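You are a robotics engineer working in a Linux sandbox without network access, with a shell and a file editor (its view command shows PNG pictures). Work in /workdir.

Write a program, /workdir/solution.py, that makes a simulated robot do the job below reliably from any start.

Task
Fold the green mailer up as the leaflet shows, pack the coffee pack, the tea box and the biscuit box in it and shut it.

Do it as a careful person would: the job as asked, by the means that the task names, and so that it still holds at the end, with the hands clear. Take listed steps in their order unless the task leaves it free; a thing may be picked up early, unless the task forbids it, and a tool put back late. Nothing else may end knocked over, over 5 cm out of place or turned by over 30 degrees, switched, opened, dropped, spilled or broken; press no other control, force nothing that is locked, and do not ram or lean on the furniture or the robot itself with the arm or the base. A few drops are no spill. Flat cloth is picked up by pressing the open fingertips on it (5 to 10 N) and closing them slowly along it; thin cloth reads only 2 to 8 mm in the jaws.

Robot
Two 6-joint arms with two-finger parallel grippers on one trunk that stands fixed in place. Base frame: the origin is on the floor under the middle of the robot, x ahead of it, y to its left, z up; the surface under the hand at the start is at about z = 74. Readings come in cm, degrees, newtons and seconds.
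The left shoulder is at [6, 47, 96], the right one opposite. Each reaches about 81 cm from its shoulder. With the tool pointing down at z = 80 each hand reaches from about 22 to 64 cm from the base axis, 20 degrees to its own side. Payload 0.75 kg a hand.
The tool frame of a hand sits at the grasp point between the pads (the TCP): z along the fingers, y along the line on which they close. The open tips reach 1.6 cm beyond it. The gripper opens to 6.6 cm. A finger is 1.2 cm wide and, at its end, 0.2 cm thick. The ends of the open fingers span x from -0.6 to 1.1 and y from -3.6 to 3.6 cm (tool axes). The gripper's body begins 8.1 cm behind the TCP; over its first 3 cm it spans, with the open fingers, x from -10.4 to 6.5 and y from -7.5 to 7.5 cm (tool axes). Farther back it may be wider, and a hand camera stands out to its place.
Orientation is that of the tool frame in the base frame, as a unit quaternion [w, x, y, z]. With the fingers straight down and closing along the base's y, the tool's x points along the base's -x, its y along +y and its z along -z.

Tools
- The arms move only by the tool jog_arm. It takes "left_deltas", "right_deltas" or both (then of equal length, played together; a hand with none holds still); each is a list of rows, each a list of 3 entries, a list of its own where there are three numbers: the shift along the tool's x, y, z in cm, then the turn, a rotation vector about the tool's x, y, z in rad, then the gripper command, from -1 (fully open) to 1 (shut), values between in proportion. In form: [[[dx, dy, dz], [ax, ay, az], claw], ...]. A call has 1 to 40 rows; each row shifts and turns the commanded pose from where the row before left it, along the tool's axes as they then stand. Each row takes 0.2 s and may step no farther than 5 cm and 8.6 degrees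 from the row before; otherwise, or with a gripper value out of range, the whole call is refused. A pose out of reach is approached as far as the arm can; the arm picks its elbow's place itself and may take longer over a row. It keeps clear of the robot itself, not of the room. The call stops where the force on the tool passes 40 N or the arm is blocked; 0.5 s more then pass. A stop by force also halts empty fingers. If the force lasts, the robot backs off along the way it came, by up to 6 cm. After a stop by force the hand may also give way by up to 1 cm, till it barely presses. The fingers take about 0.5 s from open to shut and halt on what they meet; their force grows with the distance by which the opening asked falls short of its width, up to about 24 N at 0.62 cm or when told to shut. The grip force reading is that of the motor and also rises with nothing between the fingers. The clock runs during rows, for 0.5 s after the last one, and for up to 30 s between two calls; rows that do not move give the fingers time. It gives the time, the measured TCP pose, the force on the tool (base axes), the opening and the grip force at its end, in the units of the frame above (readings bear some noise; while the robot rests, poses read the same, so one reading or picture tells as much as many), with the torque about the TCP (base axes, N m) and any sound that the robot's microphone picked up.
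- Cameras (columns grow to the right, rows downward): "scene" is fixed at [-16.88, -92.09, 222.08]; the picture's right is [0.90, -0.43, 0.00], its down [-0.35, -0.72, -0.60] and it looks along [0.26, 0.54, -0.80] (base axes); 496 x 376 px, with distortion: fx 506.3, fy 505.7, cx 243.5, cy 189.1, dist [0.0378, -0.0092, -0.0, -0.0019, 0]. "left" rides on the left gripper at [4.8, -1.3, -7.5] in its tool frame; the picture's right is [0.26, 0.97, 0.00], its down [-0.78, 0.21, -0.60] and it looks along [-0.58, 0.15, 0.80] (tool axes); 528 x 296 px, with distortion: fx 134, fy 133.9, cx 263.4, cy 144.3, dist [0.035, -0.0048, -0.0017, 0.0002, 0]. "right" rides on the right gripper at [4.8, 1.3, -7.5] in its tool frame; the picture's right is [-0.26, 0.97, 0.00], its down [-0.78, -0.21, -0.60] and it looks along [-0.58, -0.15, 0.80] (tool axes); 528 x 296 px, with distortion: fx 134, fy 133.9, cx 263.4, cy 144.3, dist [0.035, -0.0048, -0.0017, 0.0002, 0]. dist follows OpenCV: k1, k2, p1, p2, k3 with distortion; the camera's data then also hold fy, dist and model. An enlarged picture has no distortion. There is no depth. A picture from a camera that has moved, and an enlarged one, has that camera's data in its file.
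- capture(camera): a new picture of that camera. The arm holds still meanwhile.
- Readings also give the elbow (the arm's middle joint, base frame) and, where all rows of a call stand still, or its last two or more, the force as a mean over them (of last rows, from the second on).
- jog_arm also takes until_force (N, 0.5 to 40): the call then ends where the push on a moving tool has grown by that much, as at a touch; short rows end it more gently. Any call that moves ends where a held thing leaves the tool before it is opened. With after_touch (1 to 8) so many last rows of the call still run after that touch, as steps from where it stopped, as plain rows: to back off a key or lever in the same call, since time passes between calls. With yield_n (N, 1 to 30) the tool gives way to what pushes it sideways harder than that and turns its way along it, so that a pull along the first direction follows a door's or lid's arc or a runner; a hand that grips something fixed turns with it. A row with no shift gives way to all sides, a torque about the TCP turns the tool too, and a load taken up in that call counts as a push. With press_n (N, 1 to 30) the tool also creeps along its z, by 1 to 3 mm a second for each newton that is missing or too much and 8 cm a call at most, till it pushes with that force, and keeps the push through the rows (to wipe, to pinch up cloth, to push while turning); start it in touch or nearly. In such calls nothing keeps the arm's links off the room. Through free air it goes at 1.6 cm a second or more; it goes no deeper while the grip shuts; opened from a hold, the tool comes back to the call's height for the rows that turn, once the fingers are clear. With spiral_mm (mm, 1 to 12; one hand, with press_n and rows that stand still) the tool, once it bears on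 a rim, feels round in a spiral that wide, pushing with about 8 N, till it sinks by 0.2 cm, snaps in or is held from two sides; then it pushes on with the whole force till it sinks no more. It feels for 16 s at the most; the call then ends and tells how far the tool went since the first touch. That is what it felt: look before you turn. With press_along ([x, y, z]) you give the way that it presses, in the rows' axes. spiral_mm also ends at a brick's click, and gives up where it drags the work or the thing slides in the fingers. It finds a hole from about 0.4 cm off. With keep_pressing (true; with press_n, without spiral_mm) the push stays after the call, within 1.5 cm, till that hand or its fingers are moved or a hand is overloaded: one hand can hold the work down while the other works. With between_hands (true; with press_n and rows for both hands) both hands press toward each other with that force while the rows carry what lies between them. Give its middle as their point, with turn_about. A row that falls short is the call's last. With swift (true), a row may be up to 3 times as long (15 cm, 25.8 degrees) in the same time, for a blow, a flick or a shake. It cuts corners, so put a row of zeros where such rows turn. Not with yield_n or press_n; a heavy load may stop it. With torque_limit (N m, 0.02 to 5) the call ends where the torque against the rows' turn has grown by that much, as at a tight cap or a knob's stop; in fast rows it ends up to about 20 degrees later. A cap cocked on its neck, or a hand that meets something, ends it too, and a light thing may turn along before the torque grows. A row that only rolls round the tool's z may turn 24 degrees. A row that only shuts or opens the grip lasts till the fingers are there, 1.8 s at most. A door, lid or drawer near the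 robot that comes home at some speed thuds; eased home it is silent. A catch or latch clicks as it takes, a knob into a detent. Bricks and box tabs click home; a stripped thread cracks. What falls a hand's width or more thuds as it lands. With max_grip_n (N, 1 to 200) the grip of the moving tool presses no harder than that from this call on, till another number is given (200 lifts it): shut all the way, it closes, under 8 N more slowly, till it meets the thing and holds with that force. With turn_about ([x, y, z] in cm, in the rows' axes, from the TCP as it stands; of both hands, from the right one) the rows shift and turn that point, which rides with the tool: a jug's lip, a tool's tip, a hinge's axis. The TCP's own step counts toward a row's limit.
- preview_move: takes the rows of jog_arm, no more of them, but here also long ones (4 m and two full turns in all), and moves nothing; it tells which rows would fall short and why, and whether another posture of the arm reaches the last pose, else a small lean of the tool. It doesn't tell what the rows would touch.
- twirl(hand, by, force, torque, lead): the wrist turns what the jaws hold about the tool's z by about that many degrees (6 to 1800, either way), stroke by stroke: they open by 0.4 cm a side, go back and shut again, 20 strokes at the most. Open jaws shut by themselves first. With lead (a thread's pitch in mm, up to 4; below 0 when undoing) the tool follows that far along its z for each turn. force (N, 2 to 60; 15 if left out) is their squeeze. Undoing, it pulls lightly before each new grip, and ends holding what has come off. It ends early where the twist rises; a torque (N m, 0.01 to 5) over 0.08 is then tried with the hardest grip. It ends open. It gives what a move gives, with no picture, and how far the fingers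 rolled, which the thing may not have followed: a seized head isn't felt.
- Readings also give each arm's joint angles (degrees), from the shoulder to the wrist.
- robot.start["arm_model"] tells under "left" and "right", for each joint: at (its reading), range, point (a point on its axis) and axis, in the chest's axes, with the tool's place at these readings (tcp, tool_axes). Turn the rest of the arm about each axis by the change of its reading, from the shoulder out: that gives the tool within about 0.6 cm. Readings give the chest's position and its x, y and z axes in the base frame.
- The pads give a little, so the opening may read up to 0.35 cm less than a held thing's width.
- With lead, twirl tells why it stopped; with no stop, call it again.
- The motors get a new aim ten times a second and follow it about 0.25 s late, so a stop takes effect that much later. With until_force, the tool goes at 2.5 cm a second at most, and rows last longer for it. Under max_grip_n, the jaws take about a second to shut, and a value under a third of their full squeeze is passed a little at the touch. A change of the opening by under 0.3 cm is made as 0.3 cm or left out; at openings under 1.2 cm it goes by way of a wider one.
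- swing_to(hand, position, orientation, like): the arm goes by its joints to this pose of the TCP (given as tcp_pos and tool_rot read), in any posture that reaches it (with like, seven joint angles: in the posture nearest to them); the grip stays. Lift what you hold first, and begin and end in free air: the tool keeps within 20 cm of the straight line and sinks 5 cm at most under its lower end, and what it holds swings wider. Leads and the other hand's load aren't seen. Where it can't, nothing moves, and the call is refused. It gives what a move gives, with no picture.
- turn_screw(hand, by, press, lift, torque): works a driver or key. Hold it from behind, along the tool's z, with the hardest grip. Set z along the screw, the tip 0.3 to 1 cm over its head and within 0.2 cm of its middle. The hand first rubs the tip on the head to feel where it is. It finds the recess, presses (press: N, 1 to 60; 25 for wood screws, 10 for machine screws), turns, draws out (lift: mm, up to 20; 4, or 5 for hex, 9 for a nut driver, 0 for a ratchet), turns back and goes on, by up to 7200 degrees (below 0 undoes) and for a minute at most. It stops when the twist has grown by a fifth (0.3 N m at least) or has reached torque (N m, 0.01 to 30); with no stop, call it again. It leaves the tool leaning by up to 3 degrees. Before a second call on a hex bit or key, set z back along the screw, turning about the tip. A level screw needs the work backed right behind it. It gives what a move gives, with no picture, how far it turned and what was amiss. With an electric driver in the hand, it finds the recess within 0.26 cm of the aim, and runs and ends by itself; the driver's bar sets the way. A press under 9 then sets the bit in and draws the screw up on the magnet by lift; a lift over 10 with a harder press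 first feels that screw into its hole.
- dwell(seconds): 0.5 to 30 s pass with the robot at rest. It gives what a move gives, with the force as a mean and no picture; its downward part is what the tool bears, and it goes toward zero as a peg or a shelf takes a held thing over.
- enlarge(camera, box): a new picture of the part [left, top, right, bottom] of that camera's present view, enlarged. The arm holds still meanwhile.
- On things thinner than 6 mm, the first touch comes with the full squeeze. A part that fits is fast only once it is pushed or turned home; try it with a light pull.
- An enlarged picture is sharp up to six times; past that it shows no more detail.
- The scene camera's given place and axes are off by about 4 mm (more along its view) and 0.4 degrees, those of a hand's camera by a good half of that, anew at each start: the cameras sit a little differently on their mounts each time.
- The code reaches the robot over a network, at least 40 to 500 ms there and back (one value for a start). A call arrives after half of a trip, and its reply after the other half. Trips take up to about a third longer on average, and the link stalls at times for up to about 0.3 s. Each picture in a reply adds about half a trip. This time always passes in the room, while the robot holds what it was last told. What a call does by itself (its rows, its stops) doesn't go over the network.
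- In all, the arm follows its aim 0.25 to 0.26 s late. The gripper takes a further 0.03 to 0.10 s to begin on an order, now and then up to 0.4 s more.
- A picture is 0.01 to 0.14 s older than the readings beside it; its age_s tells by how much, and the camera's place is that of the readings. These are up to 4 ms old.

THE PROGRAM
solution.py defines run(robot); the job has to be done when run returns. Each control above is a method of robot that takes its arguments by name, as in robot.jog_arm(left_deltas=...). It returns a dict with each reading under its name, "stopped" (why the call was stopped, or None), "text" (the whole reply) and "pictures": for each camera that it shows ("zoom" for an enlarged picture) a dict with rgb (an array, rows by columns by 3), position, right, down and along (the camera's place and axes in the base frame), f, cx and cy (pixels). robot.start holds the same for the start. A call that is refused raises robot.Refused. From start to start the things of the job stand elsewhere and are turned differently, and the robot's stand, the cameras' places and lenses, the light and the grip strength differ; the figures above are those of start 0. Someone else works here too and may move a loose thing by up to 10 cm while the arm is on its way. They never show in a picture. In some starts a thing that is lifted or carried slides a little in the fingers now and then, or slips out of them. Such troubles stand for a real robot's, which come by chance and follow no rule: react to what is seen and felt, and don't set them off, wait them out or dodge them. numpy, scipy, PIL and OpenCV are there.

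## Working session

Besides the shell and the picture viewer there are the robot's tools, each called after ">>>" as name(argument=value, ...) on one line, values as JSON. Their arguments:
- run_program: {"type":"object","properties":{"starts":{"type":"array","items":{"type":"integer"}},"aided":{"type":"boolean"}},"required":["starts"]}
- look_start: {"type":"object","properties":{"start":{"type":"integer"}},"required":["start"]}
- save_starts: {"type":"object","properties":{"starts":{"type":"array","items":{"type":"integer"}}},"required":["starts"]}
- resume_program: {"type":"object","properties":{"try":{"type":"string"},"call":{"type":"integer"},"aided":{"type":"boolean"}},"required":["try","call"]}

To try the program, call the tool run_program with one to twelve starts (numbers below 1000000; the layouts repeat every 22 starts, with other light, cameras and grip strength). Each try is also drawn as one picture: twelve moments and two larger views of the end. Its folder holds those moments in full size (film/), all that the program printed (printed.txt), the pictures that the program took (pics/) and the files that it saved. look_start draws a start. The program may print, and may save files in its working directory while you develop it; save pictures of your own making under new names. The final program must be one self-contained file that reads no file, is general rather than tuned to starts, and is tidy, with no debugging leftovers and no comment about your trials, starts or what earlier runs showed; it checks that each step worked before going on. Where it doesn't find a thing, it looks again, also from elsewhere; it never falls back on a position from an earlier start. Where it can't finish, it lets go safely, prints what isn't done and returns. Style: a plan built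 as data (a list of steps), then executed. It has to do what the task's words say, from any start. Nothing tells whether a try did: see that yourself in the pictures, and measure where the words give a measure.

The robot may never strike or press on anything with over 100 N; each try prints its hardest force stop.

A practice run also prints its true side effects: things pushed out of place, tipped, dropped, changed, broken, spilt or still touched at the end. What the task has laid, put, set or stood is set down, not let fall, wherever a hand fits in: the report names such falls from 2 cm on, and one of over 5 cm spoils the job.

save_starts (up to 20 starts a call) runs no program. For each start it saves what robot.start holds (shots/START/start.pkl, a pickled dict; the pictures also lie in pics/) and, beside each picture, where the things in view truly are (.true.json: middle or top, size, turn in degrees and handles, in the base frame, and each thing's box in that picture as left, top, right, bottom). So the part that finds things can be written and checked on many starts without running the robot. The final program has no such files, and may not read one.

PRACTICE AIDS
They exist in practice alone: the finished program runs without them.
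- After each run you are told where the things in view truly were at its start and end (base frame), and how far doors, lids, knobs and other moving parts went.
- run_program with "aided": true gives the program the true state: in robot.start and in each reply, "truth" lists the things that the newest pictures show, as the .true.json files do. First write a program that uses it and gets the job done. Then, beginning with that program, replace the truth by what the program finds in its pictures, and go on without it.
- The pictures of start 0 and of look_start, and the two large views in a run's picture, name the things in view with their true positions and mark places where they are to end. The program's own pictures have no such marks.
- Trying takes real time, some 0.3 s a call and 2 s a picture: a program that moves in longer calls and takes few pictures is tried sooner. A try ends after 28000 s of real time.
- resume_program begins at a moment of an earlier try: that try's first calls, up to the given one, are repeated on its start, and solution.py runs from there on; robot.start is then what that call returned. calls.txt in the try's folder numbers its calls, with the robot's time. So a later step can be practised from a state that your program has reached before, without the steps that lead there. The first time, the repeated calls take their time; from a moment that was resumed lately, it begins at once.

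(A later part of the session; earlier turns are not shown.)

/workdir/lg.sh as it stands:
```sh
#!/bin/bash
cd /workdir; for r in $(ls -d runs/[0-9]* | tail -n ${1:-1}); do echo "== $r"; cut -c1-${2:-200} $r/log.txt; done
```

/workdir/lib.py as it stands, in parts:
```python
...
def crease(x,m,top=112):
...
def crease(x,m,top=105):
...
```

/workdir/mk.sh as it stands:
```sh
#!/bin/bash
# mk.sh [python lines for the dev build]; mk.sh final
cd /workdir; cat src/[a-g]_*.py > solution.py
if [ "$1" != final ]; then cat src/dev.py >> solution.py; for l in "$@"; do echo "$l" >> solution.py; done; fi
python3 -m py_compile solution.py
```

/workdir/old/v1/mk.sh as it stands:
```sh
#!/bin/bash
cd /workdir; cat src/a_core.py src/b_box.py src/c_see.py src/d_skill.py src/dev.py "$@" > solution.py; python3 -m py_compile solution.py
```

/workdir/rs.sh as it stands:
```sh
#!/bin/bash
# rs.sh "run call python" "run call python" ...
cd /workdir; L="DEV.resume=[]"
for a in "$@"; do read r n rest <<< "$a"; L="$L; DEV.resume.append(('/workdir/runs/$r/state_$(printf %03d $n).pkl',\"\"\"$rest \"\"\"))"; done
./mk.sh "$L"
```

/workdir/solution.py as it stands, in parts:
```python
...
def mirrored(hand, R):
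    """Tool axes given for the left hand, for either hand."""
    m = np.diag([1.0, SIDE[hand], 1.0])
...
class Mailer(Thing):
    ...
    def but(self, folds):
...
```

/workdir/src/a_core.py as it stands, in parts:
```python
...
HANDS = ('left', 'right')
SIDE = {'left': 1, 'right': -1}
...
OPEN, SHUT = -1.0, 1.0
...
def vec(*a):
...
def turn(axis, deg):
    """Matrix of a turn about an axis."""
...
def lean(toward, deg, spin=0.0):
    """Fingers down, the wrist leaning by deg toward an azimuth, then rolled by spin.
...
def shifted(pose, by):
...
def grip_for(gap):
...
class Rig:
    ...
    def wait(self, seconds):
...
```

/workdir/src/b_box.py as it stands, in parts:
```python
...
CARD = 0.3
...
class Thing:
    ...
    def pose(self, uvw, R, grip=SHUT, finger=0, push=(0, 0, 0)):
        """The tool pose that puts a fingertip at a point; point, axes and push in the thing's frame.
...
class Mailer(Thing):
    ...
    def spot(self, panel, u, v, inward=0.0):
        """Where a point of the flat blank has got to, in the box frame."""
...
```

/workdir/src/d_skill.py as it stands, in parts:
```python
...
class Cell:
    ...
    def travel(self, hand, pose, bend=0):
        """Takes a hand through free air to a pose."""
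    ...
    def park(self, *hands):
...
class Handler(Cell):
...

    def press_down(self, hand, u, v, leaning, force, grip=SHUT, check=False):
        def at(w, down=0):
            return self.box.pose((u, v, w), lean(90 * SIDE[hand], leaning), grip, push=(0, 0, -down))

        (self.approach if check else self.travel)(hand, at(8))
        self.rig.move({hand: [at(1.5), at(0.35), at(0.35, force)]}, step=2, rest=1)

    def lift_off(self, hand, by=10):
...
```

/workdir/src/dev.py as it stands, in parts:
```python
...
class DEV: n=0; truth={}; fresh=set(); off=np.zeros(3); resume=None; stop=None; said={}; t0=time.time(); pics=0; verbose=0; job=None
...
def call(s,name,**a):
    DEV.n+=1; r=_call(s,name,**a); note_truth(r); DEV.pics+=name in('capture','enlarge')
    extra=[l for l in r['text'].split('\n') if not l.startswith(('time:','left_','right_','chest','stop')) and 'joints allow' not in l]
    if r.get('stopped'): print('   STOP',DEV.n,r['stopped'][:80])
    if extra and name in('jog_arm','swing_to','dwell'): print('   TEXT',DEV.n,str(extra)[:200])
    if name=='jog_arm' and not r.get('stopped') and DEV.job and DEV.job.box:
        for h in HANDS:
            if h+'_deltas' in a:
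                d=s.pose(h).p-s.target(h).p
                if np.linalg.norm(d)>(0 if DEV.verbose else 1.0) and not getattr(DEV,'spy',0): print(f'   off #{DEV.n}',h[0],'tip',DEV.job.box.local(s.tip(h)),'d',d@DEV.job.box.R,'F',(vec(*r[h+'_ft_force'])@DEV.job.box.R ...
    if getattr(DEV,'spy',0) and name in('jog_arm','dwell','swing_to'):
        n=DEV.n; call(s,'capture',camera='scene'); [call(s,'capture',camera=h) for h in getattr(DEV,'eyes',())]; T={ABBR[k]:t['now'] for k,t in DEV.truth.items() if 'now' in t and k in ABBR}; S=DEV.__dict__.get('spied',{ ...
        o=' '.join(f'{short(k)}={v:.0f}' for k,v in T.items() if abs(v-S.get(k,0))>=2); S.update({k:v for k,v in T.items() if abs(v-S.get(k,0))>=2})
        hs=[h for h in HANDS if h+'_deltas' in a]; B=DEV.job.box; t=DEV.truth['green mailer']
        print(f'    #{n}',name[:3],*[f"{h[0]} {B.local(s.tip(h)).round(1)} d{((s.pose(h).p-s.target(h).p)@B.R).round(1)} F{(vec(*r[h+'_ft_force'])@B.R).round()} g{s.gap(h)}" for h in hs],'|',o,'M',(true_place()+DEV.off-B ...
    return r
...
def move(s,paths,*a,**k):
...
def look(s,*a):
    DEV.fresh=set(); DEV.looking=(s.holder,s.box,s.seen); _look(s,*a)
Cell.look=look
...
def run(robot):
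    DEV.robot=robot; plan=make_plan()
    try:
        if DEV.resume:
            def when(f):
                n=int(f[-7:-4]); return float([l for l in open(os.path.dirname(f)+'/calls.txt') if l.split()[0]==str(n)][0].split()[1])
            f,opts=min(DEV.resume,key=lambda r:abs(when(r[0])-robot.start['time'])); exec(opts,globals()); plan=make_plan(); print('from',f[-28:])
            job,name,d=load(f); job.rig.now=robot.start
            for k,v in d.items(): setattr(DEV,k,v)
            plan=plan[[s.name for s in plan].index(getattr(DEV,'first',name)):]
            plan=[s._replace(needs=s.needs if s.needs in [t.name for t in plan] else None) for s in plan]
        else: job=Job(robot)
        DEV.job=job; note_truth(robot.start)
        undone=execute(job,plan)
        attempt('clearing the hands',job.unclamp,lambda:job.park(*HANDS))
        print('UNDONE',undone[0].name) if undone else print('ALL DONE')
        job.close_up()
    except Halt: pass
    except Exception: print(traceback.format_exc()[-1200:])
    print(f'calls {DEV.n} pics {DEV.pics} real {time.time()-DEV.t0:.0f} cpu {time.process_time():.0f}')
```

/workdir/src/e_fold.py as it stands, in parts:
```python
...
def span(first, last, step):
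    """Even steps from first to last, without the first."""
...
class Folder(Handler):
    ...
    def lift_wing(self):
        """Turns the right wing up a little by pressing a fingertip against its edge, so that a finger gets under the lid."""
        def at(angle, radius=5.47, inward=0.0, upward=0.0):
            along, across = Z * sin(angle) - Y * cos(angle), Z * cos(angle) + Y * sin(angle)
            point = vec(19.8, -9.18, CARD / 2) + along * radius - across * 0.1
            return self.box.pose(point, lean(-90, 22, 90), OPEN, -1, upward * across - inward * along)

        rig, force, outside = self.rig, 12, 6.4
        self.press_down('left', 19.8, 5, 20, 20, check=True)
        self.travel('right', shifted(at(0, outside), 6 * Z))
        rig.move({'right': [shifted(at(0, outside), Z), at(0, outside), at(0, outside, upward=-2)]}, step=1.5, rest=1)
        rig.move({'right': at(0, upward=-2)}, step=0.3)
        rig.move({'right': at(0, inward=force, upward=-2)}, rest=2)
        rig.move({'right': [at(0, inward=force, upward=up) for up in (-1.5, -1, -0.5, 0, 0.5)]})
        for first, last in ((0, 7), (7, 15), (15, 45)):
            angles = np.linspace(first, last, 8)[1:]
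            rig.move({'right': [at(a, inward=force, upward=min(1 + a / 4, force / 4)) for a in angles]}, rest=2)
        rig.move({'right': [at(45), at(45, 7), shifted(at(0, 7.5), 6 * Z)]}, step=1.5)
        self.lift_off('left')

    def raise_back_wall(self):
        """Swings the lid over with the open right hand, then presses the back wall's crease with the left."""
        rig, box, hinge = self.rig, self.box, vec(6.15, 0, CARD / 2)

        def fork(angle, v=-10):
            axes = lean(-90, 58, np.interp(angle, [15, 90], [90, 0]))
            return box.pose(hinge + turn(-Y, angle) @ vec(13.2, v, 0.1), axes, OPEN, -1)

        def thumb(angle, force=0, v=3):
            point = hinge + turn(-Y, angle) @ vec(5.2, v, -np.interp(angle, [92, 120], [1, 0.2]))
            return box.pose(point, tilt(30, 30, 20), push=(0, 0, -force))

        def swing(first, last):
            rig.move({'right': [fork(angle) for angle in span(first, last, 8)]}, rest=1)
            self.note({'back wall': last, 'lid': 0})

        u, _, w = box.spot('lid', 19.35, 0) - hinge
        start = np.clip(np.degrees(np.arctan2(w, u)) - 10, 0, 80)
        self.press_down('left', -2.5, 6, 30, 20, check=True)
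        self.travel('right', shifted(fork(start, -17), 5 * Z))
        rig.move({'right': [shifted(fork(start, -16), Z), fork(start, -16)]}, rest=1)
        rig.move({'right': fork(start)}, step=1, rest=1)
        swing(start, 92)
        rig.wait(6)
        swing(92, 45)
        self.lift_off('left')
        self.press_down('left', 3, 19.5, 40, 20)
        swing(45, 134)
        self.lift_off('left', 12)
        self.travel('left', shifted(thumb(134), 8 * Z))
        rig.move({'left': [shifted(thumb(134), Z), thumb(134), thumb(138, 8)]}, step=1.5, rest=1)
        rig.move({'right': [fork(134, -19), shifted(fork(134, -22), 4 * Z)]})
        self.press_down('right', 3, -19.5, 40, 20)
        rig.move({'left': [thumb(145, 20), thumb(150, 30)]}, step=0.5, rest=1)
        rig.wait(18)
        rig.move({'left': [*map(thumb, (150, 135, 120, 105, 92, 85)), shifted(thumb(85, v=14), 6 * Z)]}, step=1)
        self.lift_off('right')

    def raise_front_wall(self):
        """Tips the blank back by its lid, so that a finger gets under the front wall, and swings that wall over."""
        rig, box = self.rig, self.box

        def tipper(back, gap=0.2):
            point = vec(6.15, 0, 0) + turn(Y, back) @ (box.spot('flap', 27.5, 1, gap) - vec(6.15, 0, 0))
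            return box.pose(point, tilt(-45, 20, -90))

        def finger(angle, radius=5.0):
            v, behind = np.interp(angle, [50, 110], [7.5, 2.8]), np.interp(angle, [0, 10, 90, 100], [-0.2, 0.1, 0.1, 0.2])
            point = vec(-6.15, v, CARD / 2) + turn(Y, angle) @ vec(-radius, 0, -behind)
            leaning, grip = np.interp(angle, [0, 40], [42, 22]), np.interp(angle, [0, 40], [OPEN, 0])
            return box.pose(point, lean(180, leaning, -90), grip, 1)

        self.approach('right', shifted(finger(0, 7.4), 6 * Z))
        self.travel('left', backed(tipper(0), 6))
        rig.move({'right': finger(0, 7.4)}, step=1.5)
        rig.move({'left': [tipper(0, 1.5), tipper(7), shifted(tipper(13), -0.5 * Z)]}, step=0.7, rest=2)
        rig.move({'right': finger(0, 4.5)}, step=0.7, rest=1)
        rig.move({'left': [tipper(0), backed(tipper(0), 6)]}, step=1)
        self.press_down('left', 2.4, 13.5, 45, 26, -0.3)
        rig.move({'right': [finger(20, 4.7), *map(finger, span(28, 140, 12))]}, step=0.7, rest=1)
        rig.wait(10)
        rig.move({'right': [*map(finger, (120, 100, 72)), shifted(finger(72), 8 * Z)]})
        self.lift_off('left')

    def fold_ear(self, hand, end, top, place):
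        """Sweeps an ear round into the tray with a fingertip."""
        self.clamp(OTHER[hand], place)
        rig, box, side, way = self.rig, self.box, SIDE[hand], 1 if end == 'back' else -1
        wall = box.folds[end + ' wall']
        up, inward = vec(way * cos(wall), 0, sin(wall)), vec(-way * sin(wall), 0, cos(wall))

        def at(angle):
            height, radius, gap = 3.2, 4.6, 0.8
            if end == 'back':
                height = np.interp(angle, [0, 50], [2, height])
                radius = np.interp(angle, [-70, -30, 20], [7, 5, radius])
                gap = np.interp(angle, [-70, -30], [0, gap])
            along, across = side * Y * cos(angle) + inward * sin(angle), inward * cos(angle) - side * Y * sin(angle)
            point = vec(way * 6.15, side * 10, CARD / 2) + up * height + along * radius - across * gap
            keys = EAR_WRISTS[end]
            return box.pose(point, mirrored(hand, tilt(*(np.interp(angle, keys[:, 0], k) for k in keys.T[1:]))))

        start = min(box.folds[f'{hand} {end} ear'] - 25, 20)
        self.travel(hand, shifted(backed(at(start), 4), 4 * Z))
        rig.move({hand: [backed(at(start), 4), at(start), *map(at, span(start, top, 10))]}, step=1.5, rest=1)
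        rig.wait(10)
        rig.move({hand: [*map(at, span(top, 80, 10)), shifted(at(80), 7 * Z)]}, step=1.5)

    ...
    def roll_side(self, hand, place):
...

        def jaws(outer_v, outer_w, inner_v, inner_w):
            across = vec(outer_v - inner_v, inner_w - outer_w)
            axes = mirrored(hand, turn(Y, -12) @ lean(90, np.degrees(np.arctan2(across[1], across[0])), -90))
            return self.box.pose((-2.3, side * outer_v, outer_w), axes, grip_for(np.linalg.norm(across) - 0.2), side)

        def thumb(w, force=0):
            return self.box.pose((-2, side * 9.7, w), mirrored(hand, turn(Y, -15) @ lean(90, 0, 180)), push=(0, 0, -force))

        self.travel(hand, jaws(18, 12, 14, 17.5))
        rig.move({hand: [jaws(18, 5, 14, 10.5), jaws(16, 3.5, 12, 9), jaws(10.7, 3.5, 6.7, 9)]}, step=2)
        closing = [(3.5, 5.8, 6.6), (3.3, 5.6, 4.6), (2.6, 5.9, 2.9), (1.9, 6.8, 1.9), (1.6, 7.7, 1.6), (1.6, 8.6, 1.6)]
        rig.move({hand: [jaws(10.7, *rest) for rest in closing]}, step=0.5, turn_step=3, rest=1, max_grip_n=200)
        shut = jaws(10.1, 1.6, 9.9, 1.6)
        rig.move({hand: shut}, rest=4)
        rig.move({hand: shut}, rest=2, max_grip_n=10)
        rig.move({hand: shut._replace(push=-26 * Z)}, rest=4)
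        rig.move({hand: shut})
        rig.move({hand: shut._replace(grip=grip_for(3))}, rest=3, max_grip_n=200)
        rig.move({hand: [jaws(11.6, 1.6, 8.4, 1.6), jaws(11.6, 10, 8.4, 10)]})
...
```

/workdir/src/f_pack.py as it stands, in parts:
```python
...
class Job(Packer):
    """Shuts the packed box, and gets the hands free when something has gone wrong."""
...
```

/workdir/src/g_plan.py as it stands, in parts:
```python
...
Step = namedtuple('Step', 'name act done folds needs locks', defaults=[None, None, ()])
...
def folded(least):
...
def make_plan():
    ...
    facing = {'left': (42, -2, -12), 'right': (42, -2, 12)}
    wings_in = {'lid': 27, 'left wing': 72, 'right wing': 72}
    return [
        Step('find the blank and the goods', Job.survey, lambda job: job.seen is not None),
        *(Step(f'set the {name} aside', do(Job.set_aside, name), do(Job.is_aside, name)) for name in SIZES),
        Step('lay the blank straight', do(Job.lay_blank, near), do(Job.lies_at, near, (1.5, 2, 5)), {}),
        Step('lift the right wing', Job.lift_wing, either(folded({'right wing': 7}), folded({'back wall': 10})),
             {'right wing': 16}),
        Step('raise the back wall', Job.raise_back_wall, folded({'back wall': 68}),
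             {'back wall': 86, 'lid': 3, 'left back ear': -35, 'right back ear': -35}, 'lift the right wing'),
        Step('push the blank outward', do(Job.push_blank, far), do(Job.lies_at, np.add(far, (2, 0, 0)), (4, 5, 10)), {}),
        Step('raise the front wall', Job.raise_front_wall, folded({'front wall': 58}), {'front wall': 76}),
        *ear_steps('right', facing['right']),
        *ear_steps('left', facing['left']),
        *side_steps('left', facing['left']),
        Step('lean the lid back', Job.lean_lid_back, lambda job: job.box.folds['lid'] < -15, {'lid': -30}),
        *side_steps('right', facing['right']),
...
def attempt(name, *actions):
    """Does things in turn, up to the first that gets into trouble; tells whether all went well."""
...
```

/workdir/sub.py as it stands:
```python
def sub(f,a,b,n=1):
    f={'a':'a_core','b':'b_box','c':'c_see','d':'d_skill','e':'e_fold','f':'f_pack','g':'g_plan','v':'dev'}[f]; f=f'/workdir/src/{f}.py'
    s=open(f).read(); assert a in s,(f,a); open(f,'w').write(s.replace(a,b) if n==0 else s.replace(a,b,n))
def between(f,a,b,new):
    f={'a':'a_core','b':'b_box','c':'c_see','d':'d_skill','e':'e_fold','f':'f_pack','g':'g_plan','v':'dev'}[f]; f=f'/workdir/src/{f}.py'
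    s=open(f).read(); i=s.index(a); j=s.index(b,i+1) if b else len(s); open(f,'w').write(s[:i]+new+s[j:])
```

```bash
cd /workdir; ./lg.sh 2 230; ls -ld --time-style=full-iso runs/06[5-9]*/log.txt
```

```text
== runs/065_start1
from uns/064_start1/state_334.pkl
[334] roll and lock the left side  t=825
    #335 jog l [-2.9 15.8 15. ] d[-0.1 -0.2  0.3] F[ 8. -0. -3.] g6.6 | LFE=92 LOW=50 LWT=31 LIW=35 RBE=87 BW=78 RFE=90 FW=90 RW=26 LBE=91 M [-0.   0.   0.1] 
    #337 jog l [-3.2 15.9  7.5] d[-0.3 -0.1 -0.2] F[1. 0. 2.] g6.6 |  M [-0.   0.   0.1] 
    #339 jog l [-2.9 13.8  6.3] d[ 0.  -0.2  0.1] F[-6.  2.  4.] g6.6 | LWT=37 LIW=40 M [-0.   0.   0.1] 
    #341 jog l [-2.7  8.6  6.4] d[ 0.2 -0.1  0.2] F[-6.  4.  3.] g6.6 | LOW=88 LWT=31 LIW=36 M [-0.   0.   0.1] 
    #343 jog l [-2.6  8.   5.3] d[ 0.  -0.2  0.2] F[ 0.  1. -3.] g5.61 | LOW=90 LWT=47 LIW=48 LBE=94 M [ 0.1 -0.1  0.1] 
    #345 jog l [-2.1  7.9  4.2] d[ 0.4 -0.2  0.3] F[-6.  6.  6.] g4.84 | LWT=58 LIW=62 M [ 0.1 -0.2 -0.9] 
    #347 jog l [-2.1  8.   3.2] d[ 0.2 -0.2  0.4] F[-6.  5.  4.] g4.59 | LWT=54 LIW=80 M [ 0.1 -0.2 -0.9] 
   STOP 349 stopped in row 3 (left hand): the held thing left the tool; the commanded pose i
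    #349 jog l [-1.9  8.5  2.6] d[ 0.4 -0.3  0.7] F[-4.  2.  1.] g3.66 | LWT=50 LIW=96 M [ 0.1 -0.2 -0.9] 
    #351 jog l [-2.3  8.7  2.1] d[-0.  -0.   0.2] F[ 3. -4.  4.] g3.63 r [-6.1 -3.4  3.8] d[ 0.1 -0.   0.1] F[ 3.  2. 11.] g0.19 | LIW=101 LBE=89 M [ 0.1 -0.2 -0.9] 
   STOP 353 stopped in row 3 (left hand): the held thing left the tool; the commanded pose i
    #353 jog l [-2.3  9.   1.8] d[-0.  -0.2  0.2] F[-3.  3.  1.] g2.76 | LIW=108 BW=80 M [ 0.1 -0.2 -0.9] 
    #355 jog l [-2.3  9.   1.7] d[ 0.  -0.2  0.1] F[-10.   6.   4.] g2.73 r [-6.1 -3.4  3.8] d[ 0.1 -0.1  0. ] F[-2. -4.  7.] g0.19 |  M [ 0.1 -0.2 -0.9] 
   STOP 357 stopped in row 2 (left hand): the held thing left the tool; the commanded pose i
    #357 jog l [-2.5  9.6  1.7] d[-0.2 -0.1  0.1] F[0. 1. 1.] g1.92 | LFE=90 LIW=118 M [-0.   0.   0.1] 
    #359 jog l [-2.3  9.4  1.7] d[-0.  -0.2  0.1] F[-9.  5.  3.] g1.95 r [-6.2 -3.4  3.8] d[-0. -0.  0.] F[ 1.  1. 10.] g0.19 |  M [ 0.1 -0.1  0.1] 
    #361 jog l [-2.1  9.9  1.6] d[ 0.2 -0.1  0. ] F[ 7. -8. -4.] g0.81 | LWT=58 LIW=122 M [ 0.1 -0.2 -0.9] 
    #363 jog l [-2.1  9.9  1.6] d[ 0.1 -0.1  0. ] F[ 7. -8. -6.] g0.81 |  M [ 0.1 -0.1  0.1] 
    #365 jog l [-2.2  9.9  1.5] d[ 0.1 -0.1 -0.1] F[ 9. -9. 25.] g0.81 | LWT=61 LIW=119 BW=82 M [ 0.1 -0.1  0.1] 
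    #367 jog l [-2.2 10.   1.7] d[0.1 0.  0.1] F[-5.  3. -9.] g0.87 |  M [ 0.1 -0.1  0.1] 1
    #369 jog l [-1.9 10.   2. ] d[ 0.4 -0.   0.4] F[-1. -1. -3.] g2.98 | LWT=53 LIW=114 M [ 0.1 -0.1  0.1] 
    #371 jog l [-1.9 10.   2. ] d[ 0.4 -0.   0.4] F[-1. -1. -4.] g2.98 |  M [ 0.1 -0.1  0.1] 
    #373 jog l [-2.  10.  10.1] d[0.2 0.  0.1] F[-0.  1. -4.] g2.94 | LOW=52 LWT=32 LIW=71 M [-0.   0.   0.1] 
    #375 jog l [-2.2  9.7 11. ] d[-0.2  0.   0. ] F[ 7. -6. -2.] g0.0 |  M [-0.   0.   0.1] 
    #377 swi |  M [-0.   0.   0.1] 
    #379 jog l [-1.9  9.8  7.7] d[ 0.1  0.1 -0.3] F[ 1. -1.  3.] g0.0 | LIW=76 M [-0.   0.   0.1] 
    #381 jog l [-2.1  9.6  6.8] d[-0.1 -0.1  0.1] F[ 1. -4. 15.] g0.0 | LWT=36 LIW=82 LBE=93 M [-0.   0.   0.1] 
    #383 jog l [-2.1  9.5  6.6] d[-0.1 -0.2 -0.1] F[  9. -10.  27.] g0.0 | LWT=34 LIW=85 LBE=96 M [-0.   0.   0.1] 
    #385 jog l [-1.7  9.7  7.1] d[0.3 0.  0.4] F[ 1. -1. -3.] g0.0 | LIW=82 BW=84 LBE=91 M [-0.   0.   0.1] 
    #387 jog l [-1.9  9.8 12. ] d[ 0.1  0.1 -0. ] F[-0. -0. -4.] g0.0 | LIW=71 M [-0.   0.   0.1] 
    #389 jog l [-0.1 19.3 21.1] d[-0.1  0.3  0.1] F[ 1. -1.  3.] g0.0 |  M [-0.   0.   0.1] 
    #392 jog l [ 0.1 29.1 14.8] d[ 0.1  0.1 -0.2] F[ 2. -1.  2.] g0.0 |  M [-0.   0.   0.1] 
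   look #395 [ 41.9  -2.7 -12.5]  err [0.02 0.08 0.52] [0.99, 0.98, 0.93]  BW=84 LIW=49/51 RFE=95/90
    #396 jog r [-6.  -3.2  4. ] d[0.2 0.1 0.3] F[-1. -3. -3.] g0.19 |  M [0.2 0.1 0.5] 1
    #398 jog r [-6.  -3.2  4.1] d[0.2 0.2 0.3] F[-1.  0. -3.] g3.5 | FW=76 M [0.2 0.2 0.5] 
    #400 jog r [-6.4 -3.9  3.6] d[ 0.1  0.1 -0.2] F[ 4.  6. -3.] g3.5 |  M [0.2 0.2 0.5] 
    #402 jog r [-7.1 -8.3 11.4] d[ 0.3  0.2 -0.1] F[ 3.  5. -3.] g3.5 |  M [0.2 0.2 0.5] 
    #404 jog r [ -8.1 -42.3  32.8] d[ 0.  -0.2  0.4] F[ 1.  1. -3.] g0.0 |  M [0.2 0.2 0.5] 
    #406 swi |  M [0.2 0.2 0.5] 
    #408 jog l [-26.6  39.8  32.3] d[-0.2 -0.1 -0.1] F[5. 1. 3.] g0.0 |  M [0.2 0.2 0.5] 
UNDONE roll and lock the left side
calls 410 pics 40 real 769 cpu 8
== runs/066_start5
from uns/064_start5/state_218.pkl
[218] raise the front wall  t=447
    #219 jog r [-11.    7.2   8.5] d[ 0.  -0.3 -0.1] F[-0. -6.  2.] g6.57 | RBE=-42 BW=90 RW=24 LBE=-42 M [ 0.1  0.2 -0.6] 
    #222 jog l [ 1.9  2.8 25.6] d[ 0.2 -0.1  0.2] F[-5.  7. -2.] g0.0 |  M [ 0.1  0.2 -0.6] 
    #224 jog r [-11.1   7.3   2.6] d[-0.  -0.2 -0. ] F[ -2. -10.   3.] g6.57 |  M [ 0.1  0.2 -0.6] 
    #226 jog l [10.9  0.8 20.6] d[ 0.2 -0.2  0.1] F[-5.  4.  0.] g0.0 | BW=80 M [ 1.3  0.6 -2.6] 
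    #228 jog r [-8.1  7.3  2.6] d[-0.  -0.2 -0. ] F[ -3. -11.   3.] g6.57 | LBE=-36 M [ 1.3  0.6 -2.6] 
    #230 jog l [ 1.9  2.9 25.3] d[ 0.2  0.1 -0.1] F[ 5. -8. -1.] g0.0 |  M [ 1.3  0.6 -2.6] 
    #232 jog l [ 2.4 13.8  7.8] d[-0.   0.3 -0.2] F[ 2. -1.  3.] g4.29 |  M [ 1.3  0.6 -2.6] 
    #234 jog l [ 2.7 13.7  0.8] d[0.3 0.2 0.4] F[10. -4. 28.] g4.29 |  M [ 1.4  0.5 -2.6] 
    #236 jog r [-0.7  2.7  4.2] d[ 0.1 -0.1 -0. ] F[ -7. -12.   0.] g3.34 |  M [ 1.4  0.5 -2.6] 
    #238 dwe |  M [ 1.4  0.5 -2.6] 
    #240 jog r [-5.9  5.8 13.3] d[ 0.3 -0.  -0.2] F[-1. -1. -3.] g3.34 |  M [ 1.4  0.5 -2.6] 
    #242 jog l [ 2.9 13.6 10.4] d[0.5 0.1 0.1] F[-1.  2. -4.] g4.29 |  M [ 1.4  0.5 -2.6] 
    #244 jog l [ 0.  18.9 21.2] d[ 0.  -0.1  0.2] F[ 8. -5.  2.] g0.0 |  M [ 1.4  0.5 -2.6] 
    #247 jog l [ 0.  29.1 15. ] d[0.  0.1 0. ] F[2. 1. 2.] g0.0 |  M [ 1.4  0.5 -2.6] 
    #250 jog r [  0.2 -19.   21.1] d[ 0.2 -0.   0.1] F[ 8.  5. -0.] g0.0 | RBE=-38 M [ 1.4  0.5 -2.6] 
    #253 jog r [  0.4 -29.   15.2] d[0.3 0.  0.2] F[3. 0. 3.] g0.0 |  M [ 1.4  0.5 -2.6] 
   look #256 [44.3 -1.4 -3.3]  err [-0.12 -0.1   0.42] [0.99, 0.98, 0.98, 0.98, 0.95]  BW=80 LBE=-37 RBE=-30/-38
    #257 jog l [-22.   42.3  32.6] d[-0.1  0.   0.2] F[ 5. -1.  3.] g0.0 |  M [ 0.1  0.1 -0.4] 
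    #259 jog r [-17.2 -41.7  32.3] d[-0.  -0.1 -0.1] F[ 2. -1. -3.] g0.0 |  M [ 0.1  0.1 -0.4] 
UNDONE raise the front wall
calls 261 pics 25 real 392 cpu 10
-rw-r--r-- 1 agent agent 4264 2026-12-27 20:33:02.211471419 +0000 runs/065_start1/log.txt
-rw-r--r-- 1 agent agent 1923 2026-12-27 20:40:29.363471419 +0000 runs/066_start5/log.txt
```

```bash
cd /workdir && python3 - <<'E'
from sub import *
between('e',"    def raise_back_wall(self):","        def thumb(angle",'''    def fork(self, angle, v=-10, crease=6.15):
        """The open right hand with one finger under the lid, which is turned up about a crease."""
        point = vec(crease, 0, CARD / 2) + turn(-Y, angle) @ vec(19.35 - crease, v, 0.1)
        return self.box.pose(point, lean(-90, 58, np.interp(angle, [15, 90], [90, 0])), OPEN, -1)

    def get_under_lid(self):
        """Slides a finger in under the right wing; gives the angle at which it meets the lid."""
        u, _, w = self.box.spot('lid', 19.35, 0)
        start = np.clip(np.degrees(np.arctan2(w, u - 6.15)) - 10, 0, 80)
        self.travel('right', shifted(self.fork(start, -17), 5 * Z))
        self.rig.move({'right': [shifted(self.fork(start, -16), Z), self.fork(start, -16)]}, rest=1)
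        self.rig.move({'right': self.fork(start)}, step=1, rest=1)
        return start

    def bend_front_wall(self):
        """Holds the front wall down and lifts the rest of the blank, so that this wall stays ajar."""
        rig = self.rig
        self.press_down('left', (-7.6, 3), turn(Y, 12) @ lean(90, 25), 22, check=True)
        self.get_under_lid()
        rig.move({'right': [self.fork(angle, crease=-6.15) for angle in span(0, 42, 6)]}, step=2, rest=1)
        rig.wait(5)
        rig.move({'right': [self.fork(angle, crease=-6.15) for angle in span(42, 0, 6)]}, step=2, rest=1)
        rig.move({'right': [self.fork(0, -17), shifted(self.fork(0, -18), 5 * Z)]}, step=1.5)
        self.lift_off('left')

    def raise_back_wall(self):
        """Swings the lid over with the open right hand, then presses the back wall's crease with the left."""
        rig, box, fork, hinge = self.rig, self.box, self.fork, vec(6.15, 0, CARD / 2)

''')
between('e',"        u, _, w = box.spot('lid', 19.35, 0) - hinge","        rig.wait(6)",'''        self.press_down('left', (-2.5, 6), lean(90, 30), 20, check=True)
        swing(self.get_under_lid(), 92)
''')
sub('e',"self.press_down('left', 3, 19.5, 40, 20)","self.press_down('left', (3, 19.5), lean(90, 40), 20)")
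sub('e',"self.press_down('right', 3, -19.5, 40, 20)","self.press_down('right', (3, -19.5), lean(-90, 40), 20)")
sub('e',"self.press_down('left', 19.8, 5, 20, 20, check=True)","self.press_down('left', (19.8, 5), lean(90, 20), 20, check=True)")
sub('d','''    def press_down(self, hand, u, v, leaning, force, grip=SHUT, check=False):
        def at(w, down=0):
            return self.box.pose((u, v, w), lean(90 * SIDE[hand], leaning), grip, push=(0, 0, -down))
''','''    def press_down(self, hand, spot, axes, force, grip=SHUT, check=False):
        def at(w, down=0):
            return self.box.pose((*spot, w), axes, grip, push=(0, 0, -down))
''')
between('e',"    def raise_front_wall(self):","    def fold_ear",'''    def raise_front_wall(self):
        def at(angle, radius=5.0):
            v, behind = np.interp(angle, [50, 110], [7.5, 2.8]), np.interp(angle, [0, 10, 90, 100], [-0.1, 0.1, 0.1, 0.2])
            point = vec(-6.15, v, CARD / 2) + turn(Y, angle) @ vec(-radius, 0, -behind)
            return self.box.pose(point, lean(180, 22, -90), 0 if angle > 20 else OPEN, 1)

        rig = self.rig
        self.press_down('left', (2.4, 13.5), lean(90, 45), 26, -0.3, check=True)
        self.travel('right', shifted(at(0, 7.5), 6 * Z))
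        rig.move({'right': at(0, 7.5)}, step=1.5)
        rig.move({'right': [at(0, 6), at(10, 5.7), at(25, 5.4), at(40, 5.2), *map(at, span(40, 140, 12))]}, step=0.7, rest=1)
        rig.wait(10)
        rig.move({'right': [*map(at, (120, 100, 72)), shifted(at(72), 8 * Z)]})
        self.lift_off('left')

''')
sub('g',"        Step('raise the back wall'","""        Step('bend the front wall', Job.bend_front_wall, folded({'front wall': 9}), {'front wall': 18}, 'lift the right wing'),
        Step('raise the back wall'""")
sub('e',"""        def jaws(outer_v, outer_w, inner_v, inner_w):""","""        def jaws(outer_v, outer_w, inner_v, inner_w, down=0):""")
sub('e',"""            return self.box.pose((-2.3, side * outer_v, outer_w), axes, grip_for(np.linalg.norm(across) - 0.2), side)""",
"""            grip = grip_for(np.linalg.norm(across) - 0.2)
            return self.box.pose((-2.3, side * outer_v, outer_w), axes, grip, side, (0, 0, -down))""")
sub('e',"closing = [(3.5, 5.8, 6.6), (3.3, 5.6, 4.6), (2.6, 5.9, 2.9), (1.9, 6.8, 1.9), (1.6, 7.7, 1.6), (1.6, 8.6, 1.6)]",
"closing = [(3.5, 7.6, 7.6, 2), (3.5, 8.0, 6.1, 6), (3.2, 8.3, 5.1, 8), (2.6, 8.2, 3.8, 8), (1.9, 8.1, 2.2, 6),\n                   (1.6, 8.6, 1.6, 4)]")
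E
sed -i 's/self.box.pose(point, lean(180, 22, -90), 0 if angle > 20 else OPEN, 1)/self.box.pose(point, lean(180, 22, -90), np.interp(angle, [10, 40], [OPEN, 0]), 1)/' src/e_fold.py
python3 dry.py 5 | sed -n 5,12p
./rs.sh "064_start1 334 DEV.watch=['roll'];DEV.split=1;TRIES=1;DEV.stop='lean';DEV.quit=1"; python3 - <<'E'
import sys; sys.path.insert(0,'/workdir')
from sub import *
sub('v',"        attempt('clearing the hands',job.unclamp,lambda:job.park(*HANDS))\n","        DEV.spy=0\n        if not DEV.resume: attempt('clearing the hands',job.unclamp,lambda:job.park(*HANDS))\n")
sub('v',"    DEV.fresh=set(); DEV.looking","    DEV.spy=0; DEV.fresh=set(); DEV.looking")
E
./rs.sh "064_start1 334 DEV.watch=['roll'];DEV.split=1;TRIES=1;DEV.stop='lean'"
```

```text
lay the blank straight           9 clamp 0.0 jump 9.3 q5 33.6 lim 21.2 room 3.1 other 6.6
lift the right wing              16 clamp 0.0 jump 9.3 q5 48.8 lim 4.7 room 3.0 other 4.2
bend the front wall              14 clamp 0.0 jump 9.3 q5 32.3 lim 16.5 room 0.6 other 13.3
raise the back wall              26 clamp 0.0 jump 11.3 q5 19.6 lim 9.9 room 1.7 other 10.4
push the blank outward           9 clamp 0.0 jump 10.0 q5 28.4 lim 30.8 room 0.9 other 27.2
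   route #116 left 3 1.9 1.4 2.8 [32. 18. 85. 17. 68. 27.]
raise the front wall             12 clamp 0.0 jump 10.0 q5 41.5 lim 9.8 room 3.0 other 2.8
fold the right back ear in       14 clamp 0.0 jump 9.0 q5 23.1 lim 9.8 room 1.9 other 11.8
```

>>> resume_program(try="064_start1", call=334, aided=true)

```text
start 1: the program ran to its end; ended at 884 s after 58 calls; force stops 0; side effects: welcome front is still touched; picture: runs/067_start1/film.png
truly, at the start (base frame, cm): green mailer middle [34.7, -2.2, 74.1], turned -111.0 degrees; coffee pack middle [42.4, 42.9, 75.6], turned -16.0 degrees; green mailer inside top [35.1, -2.3, 74.3], turned -111.0 degrees; tea box middle [48.9, 25.9, 75.5], turned -111.0 degrees; biscuit box middle [29.5, -35.9, 75.3], turned 163.0 degrees; green mailer left front ear middle [30.7, 13.0, 74.1], turned to -0.0 degrees (shut 90.0, open 0.0); green mailer left outer wall middle [39.6, 10.4, 74.1], turned to 0.0 degrees (shut 90.0, open 0.0); green mailer left wall top middle [40.8, 13.7, 74.1], turned to 0.0 degrees (shut 90.0, open 0.0); green mailer right outer wall middle [29.8, -14.8, 74.1], turned to 0.0 degrees (shut 90.0, open 0.0); green mailer left inner wall middle [42.1, 16.9, 74.1], turned to 0.0 degrees (shut 90.0, open 0.0); green mailer right back ear middle [38.6, -17.4, 74.1], turned to 0.0 degrees (shut 90.0, open 0.0); green mailer right wall top middle [28.5, -18.0, 74.1], turned to 0.0 degrees (shut 90.0, open 0.0); green mailer right inner wall middle [27.3, -21.2, 74.1], turned to 0.0 degrees (shut 90.0, open 0.0); green mailer back wall middle [43.4, -5.5, 74.1], turned to -0.0 degrees (shut 90.0, open 0.0); green mailer right front ear middle [21.5, -10.7, 74.1], turned to -0.0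 degrees (shut 90.0, open 0.0); green mailer front wall middle [26.0, 1.2, 74.1], turned to 0.0 degrees (shut 90.0, open 0.0)
truly, at the end (base frame, cm): green mailer middle [42.0, -2.7, 74.1], turned -103.0 degrees; coffee pack middle [42.4, 42.9, 75.6], turned -16.0 degrees; green mailer inside top [42.4, -2.8, 74.3], turned -103.0 degrees; tea box middle [30.1, 39.3, 75.5], turned -91.0 degrees; biscuit box middle [29.9, -39.1, 75.3], turned 89.0 degrees; green mailer front wall middle [35.9, -1.3, 77.3], turned to 89.3 degrees (shut 90.0, open 0.0); green mailer right front ear middle [36.4, -11.7, 77.2], turned to 89.8 degrees (shut 90.0, open 0.0); green mailer right back ear middle [43.4, -13.4, 77.4], turned to 87.1 degrees (shut 90.0, open 0.0); green mailer right outer wall middle [39.0, -15.9, 74.2], turned to 0.6 degrees (shut 90.0, open 0.0); green mailer back wall middle [48.3, -4.1, 77.3], turned to 84.3 degrees (shut 90.0, open 0.0); green mailer left front ear middle [40.8, 7.8, 77.2], turned to 89.6 degrees (shut 90.0, open 0.0); green mailer right wall top middle [38.2, -19.3, 74.2], turned to 0.1 degrees (shut 90.0, open 0.0); green mailer lid middle [49.2, -4.3, 86.4], turned to -0.1 degrees (shut 90.0, open 0.0); green mailer right lid wing middle [45.7, -15.1, 86.6], turned to 25.5 degrees (shut 90.0, open 0.0); green mailer left inner wall middle [44.5, 8.5, 81.1], turned to 70.2 degrees (shut 90.0, open 0.0); green mailer left back ear middle [47.8, 6.2, 77.4], turned to 91.1 degrees (shut 90.0, open 0.0)
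truly, parts that move: green mailer left front ear turns from 90 (shut) to 0 (open) degrees: -0 at the start, -0 to 91.9 on the way, 89.6 at the end; green mailer left outer wall turns from 90 (shut) to 0 (open) degrees: 0 at the start, 0 to 90.4 on the way, 51.7 at the end; green mailer left wall top turns from 90 (shut) to 0 (open) degrees: 0 at the start, 0 to 60.8 on the way, 31.9 at the end; green mailer right outer wall turns from 90 (shut) to 0 (open) degrees: 0 at the start, 0 to 0.7 on the way, 0.6 at the end; green mailer left inner wall turns from 90 (shut) to 0 (open) degrees: 0 at the start, 0 to 121.3 on the way, 70.2 at the end; green mailer right back ear turns from 90 (shut) to 0 (open) degrees: 0 at the start, 0 to 87.1 on the way, 87.1 at the end; green mailer right wall top turns from 90 (shut) to 0 (open) degrees: 0 at the start, 0 to 0.1 on the way, 0.1 at the end; green mailer right inner wall turns from 90 (shut) to 0 (open) degrees: 0 at the start, 0 to 0.2 on the way, 0.2 at the end
```

```bash
cd /workdir; ./lg.sh 1 150
```

```text
== runs/067_start1
from uns/064_start1/state_334.pkl
[334] roll and lock the left side  t=825
    #335 jog l [-3.  15.9 14.9] d[-0.1 -0.1  0.2] F[ 8. -0. -3.] g6.6 | LFE=92 LOW=50 LWT=31 LIW=35 RBE=87 BW=78 RFE=90 FW=90 RW=26 LBE=91 M [-0.   0.
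    #337 jog l [-3.2 15.9  7.6] d[-0.3 -0.1 -0.1] F[ 2. -0.  2.] g6.6 |  M [-0.   0.   0.1] 
    #339 jog l [-2.8 13.9  6.3] d[ 0.1 -0.1  0.1] F[-6.  2.  4.] g6.6 | LOW=53 LWT=37 LIW=39 M [-0.   0.   0.1] 
    #341 jog l [-2.7  8.7  6.3] d[ 0.1 -0.   0.1] F[-6.  4.  3.] g6.6 | LOW=87 LWT=32 LIW=36 M [-0.   0.   0.1] 
    #343 jog l [-2.5  9.1  5.6] d[ 0.2 -0.1  0.1] F[-1.  0.  3.] g4.9 | LWT=42 LIW=42 M [ 0.1 -0.1 -0.9] 
    #345 jog l [-2.5  9.1  5. ] d[ 0.1 -0.2  0.2] F[-1.  1.  1.] g3.56 | LOW=90 LWT=59 LIW=56 LBE=96 M [ 0.1 -0.1 -0.9] 
   STOP 347 stopped in row 3 (left hand): the held thing left the tool; the commanded pose i
    #347 jog l [-2.5  9.4  4.7] d[-0.  -0.1  0.6] F[ 0. -0.  0.] g3.01 | LOW=88 LWT=54 LIW=77 LBE=89 M [ 0.1 -0.1 -0.9] 
    #349 jog l [-2.5  9.4  4.4] d[-0.  -0.   0.2] F[ 2. -2. 11.] g2.7 r [-6.1 -3.4  3.8] d[ 0.  -0.1  0. ] F[1. 5. 9.] g0.19 | LIW=91 M [ 0.1 -0.1 -0.
    #351 jog l [-2.5  9.2  3.3] d[-0.1 -0.2  0.1] F[-4.  2. 10.] g2.67 | LIW=101 M [ 0.1 -0.1  0.1] 
    #353 jog l [-2.4  9.2  2.1] d[-0.  -0.2  0. ] F[-6.  4.  6.] g2.48 | LIW=109 BW=80 M [ 0.1 -0.1  0.1] 
   STOP 355 stopped in row 2 (left hand): the held thing left the tool; the commanded pose i
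    #355 jog l [-2.3  9.4  1.8] d[-0.  -0.1  0.2] F[-2.  2.  0.] g1.89 | LFE=90 LOW=90 LIW=113 M [ 0.1 -0.1 -0.9] 
    #357 jog l [-2.5  9.5  1.5] d[-0.1 -0.1 -0.1] F[-6.  6.  4.] g1.8 r [-6.1 -3.4  3.8] d[ 0.  -0.1  0. ] F[-1. -4. 11.] g0.19 |  M [ 0.1 -0.1  0.1] 
    #359 jog l [-2.4 10.   1.5] d[-0.1 -0.1 -0.1] F[ 7. -7. -4.] g0.81 | LWT=58 LIW=121 M [ 0.1 -0.1 -0.9] 
    #361 jog l [-2.5 10.   1.5] d[-0.2 -0.  -0.1] F[ 1. -3. -6.] g0.87 |  M [ 0.1 -0.1  0.1] 
    #363 jog l [-2.7 10.1  1. ] d[-0.4  0.1 -0.6] F[ 6. -6. 20.] g0.87 | LWT=61 LIW=119 BW=82 M [-0.   0.   0.1] 
    #365 jog l [-2.5 10.1  1.2] d[-0.2  0.1 -0.4] F[-2.  1. -8.] g0.87 |  M [ 0.2  0.  -0.9] 1
    #367 jog l [-2.1  9.9  1.6] d[ 0.2 -0.1  0. ] F[-0. -1. -3.] g2.98 | LWT=52 LIW=113 M [0.1 0.  0.1] 
    #369 jog l [-2.   9.8  1.8] d[ 0.2 -0.2  0.2] F[ 0. -2. -4.] g2.98 |  M [0.1 0.  0.1] 
    #371 jog l [-2.1 10.   9.9] d[ 0.2  0.  -0.1] F[-1.  0. -4.] g2.98 | LOW=52 LWT=32 LIW=70 M [0.1 0.1 0.1] 
    #373 jog l [-2.1  9.8 11. ] d[-0.1  0.1 -0. ] F[ 8. -7. -2.] g0.0 |  M [0.1 0.1 0.1] 
    #375 swi |  M [0.1 0.1 0.1] 
    #377 jog l [-2.2  9.9  7.9] d[-0.2  0.2 -0.1] F[ 1. -0.  3.] g0.0 | LIW=75 M [0.1 0.1 0.1] 
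    #379 jog l [-2.3  9.6  6.7] d[-0.3 -0.1 -0. ] F[-2. -2. 14.] g0.0 | LWT=36 LIW=82 LBE=96 M [0.1 0.1 0.1] 
    #381 jog l [-2.3  9.4  6.6] d[-0.3 -0.3 -0.1] F[ 6. -7. 24.] g0.0 | LOW=55 LBE=100 M [0.1 0.1 0.1] 
    #383 jog l [-1.8  9.5  7.2] d[ 0.2 -0.2  0.5] F[-2.  1. -4.] g0.0 | LBE=91 M [0.1 0.1 0.1] 
    #385 jog l [-2.1  9.7 12. ] d[-0.1  0.   0. ] F[-1.  0. -3.] g0.0 | LOW=52 LWT=32 LIW=70 M [0.1 0.1 0.1] 
   look #391 [ 42.   -2.6 -12.5]  err [-0.03  0.06  0.52] [0.99, 0.98, 0.92]  BW=84 LIW=48/51 RFE=95/90
UNDONE roll and lock the left side
calls 392 pics 30 real 84 cpu 7
```

```bash
cd /workdir && cat > x1.py <<'E'
def nudge(s,hand):
    def at(angle,v=7,gap=0.3):
        box=s.box.but({'back wall':angle,'lid':0}); return box.pose(box.spot('lid',14.5,v*SIDE[hand],-gap),mirrored(hand,lean(80,62,0)))
    s.travel(hand,at(60,20)); s.rig.move({hand:at(60)})
    for a in (90,100,108):
        s.rig.move({hand:at(a)},step=1); s.rig.wait(3); s.rig.move({hand:at(60)},step=1); s.rig.wait(10); s.rig.wait(20)
    s.rig.move({hand:at(60,20)})
_roll=Job.roll_side
def roll(s,hand,place): DEV.split=0; nudge(s,hand); DEV.split=1; _roll(s,hand,place)
Job.roll_side=roll
E
sed -i "s/if abs(v-S.get(k,0))>=2)/if abs(v-S.get(k,0))>=getattr(DEV,'fine',2))/; s/if abs(v-S.get(k,0))>=2})/if abs(v-S.get(k,0))>=getattr(DEV,'fine',2)})/" src/dev.py
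./rs.sh "064_start1 334 DEV.watch=['roll'];TRIES=1;DEV.stop='lean';DEV.fine=1"; cat x1.py >> solution.py
```

```text
(no output)
```

>>> resume_program(try="064_start1", call=334, aided=true)

```text
start 1: the program ran to its end; ended at 835 s after 6 calls; force stops 0; side effects: welcome front is still touched; picture: runs/068_start1/film.png
truly, at the start (base frame, cm): green mailer middle [34.7, -2.2, 74.1], turned -111.0 degrees; coffee pack middle [42.4, 42.9, 75.6], turned -16.0 degrees; green mailer inside top [35.1, -2.3, 74.3], turned -111.0 degrees; tea box middle [48.9, 25.9, 75.5], turned -111.0 degrees; biscuit box middle [29.5, -35.9, 75.3], turned 163.0 degrees; green mailer left front ear middle [30.7, 13.0, 74.1], turned to -0.0 degrees (shut 90.0, open 0.0); green mailer left outer wall middle [39.6, 10.4, 74.1], turned to 0.0 degrees (shut 90.0, open 0.0); green mailer left wall top middle [40.8, 13.7, 74.1], turned to 0.0 degrees (shut 90.0, open 0.0); green mailer right outer wall middle [29.8, -14.8, 74.1], turned to 0.0 degrees (shut 90.0, open 0.0); green mailer left inner wall middle [42.1, 16.9, 74.1], turned to 0.0 degrees (shut 90.0, open 0.0); green mailer right back ear middle [38.6, -17.4, 74.1], turned to 0.0 degrees (shut 90.0, open 0.0); green mailer right wall top middle [28.5, -18.0, 74.1], turned to 0.0 degrees (shut 90.0, open 0.0); green mailer right inner wall middle [27.3, -21.2, 74.1], turned to 0.0 degrees (shut 90.0, open 0.0); green mailer back wall middle [43.4, -5.5, 74.1], turned to -0.0 degrees (shut 90.0, open 0.0); green mailer right front ear middle [21.5, -10.7, 74.1], turned to -0.0 degrees (shut 90.0, open 0.0); green mailer front wall middle [26.0, 1.2, 74.1], turned to 0.0 degrees (shut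 90.0, open 0.0)
truly, at the end (base frame, cm): green mailer middle [41.9, -2.8, 74.1], turned -103.0 degrees; coffee pack middle [42.4, 42.9, 75.6], turned -16.0 degrees; green mailer inside top [42.3, -2.9, 74.3], turned -103.0 degrees; tea box middle [30.1, 39.3, 75.5], turned -91.0 degrees; biscuit box middle [29.9, -39.1, 75.3], turned 89.0 degrees; green mailer front wall middle [35.9, -1.4, 77.3], turned to 89.6 degrees (shut 90.0, open 0.0); green mailer right front ear middle [36.3, -11.8, 77.2], turned to 89.8 degrees (shut 90.0, open 0.0); green mailer right back ear middle [43.6, -13.6, 77.7], turned to 87.1 degrees (shut 90.0, open 0.0); green mailer right outer wall middle [38.9, -16.0, 74.2], turned to 0.2 degrees (shut 90.0, open 0.0); green mailer back wall middle [48.6, -4.4, 77.2], turned to 77.8 degrees (shut 90.0, open 0.0); green mailer left front ear middle [40.9, 7.6, 77.2], turned to 91.9 degrees (shut 90.0, open 0.0); green mailer right wall top middle [38.1, -19.4, 74.2], turned to 0.1 degrees (shut 90.0, open 0.0); green mailer lid middle [50.5, -4.8, 86.2], turned to -0.1 degrees (shut 90.0, open 0.0); green mailer right lid wing middle [46.9, -15.6, 86.5], turned to 25.6 degrees (shut 90.0, open 0.0); green mailer left back ear middle [48.2, 5.9, 77.7], turned to 91.1 degrees (shut 90.0, open 0.0); green mailer right inner wall middle [37.3, -22.7, 74.2], turned to 0.2 degrees (shut 90.0, open 0.0)
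truly, parts that move: green mailer left front ear turns from 90 (shut) to 0 (open) degrees: -0 at the start, -0 to 91.9 on the way, 91.9 at the end; green mailer left outer wall turns from 90 (shut) to 0 (open) degrees: 0 at the start, 0 to 0 on the way, 0 at the end; green mailer left wall top turns from 90 (shut) to 0 (open) degrees: 0 at the start, 0 to 0 on the way, 0 at the end; green mailer right outer wall turns from 90 (shut) to 0 (open) degrees: 0 at the start, 0 to 0.2 on the way, 0.2 at the end; green mailer left inner wall turns from 90 (shut) to 0 (open) degrees: 0 at the start, 0 to 35.3 on the way, 35.3 at the end; green mailer right back ear turns from 90 (shut) to 0 (open) degrees: 0 at the start, 0 to 87.1 on the way, 87.1 at the end; green mailer right wall top turns from 90 (shut) to 0 (open) degrees: 0 at the start, 0 to 0.1 on the way, 0.1 at the end; green mailer right inner wall turns from 90 (shut) to 0 (open) degrees: 0 at the start, 0 to 0.2 on the way, 0.2 at the end
```

```bash
cd /workdir; ./lg.sh 1 150 | sed 's/ M \[.*//; s/d\[[^]]*\]//g'
```

```text
== runs/068_start1
from uns/064_start1/state_334.pkl
[334] roll and lock the left side  t=825
roll and lock the left side: the left hand cannot reach [57. 16. 82.]
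   look #339 [ 41.9  -2.8 -13. ]  err [ 0.02 -0.02  0.03] [0.99, 0.98, 0.94]  RFE=95/90
UNDONE roll and lock the left side
calls 340 pics 4 real 16 cpu 6
```

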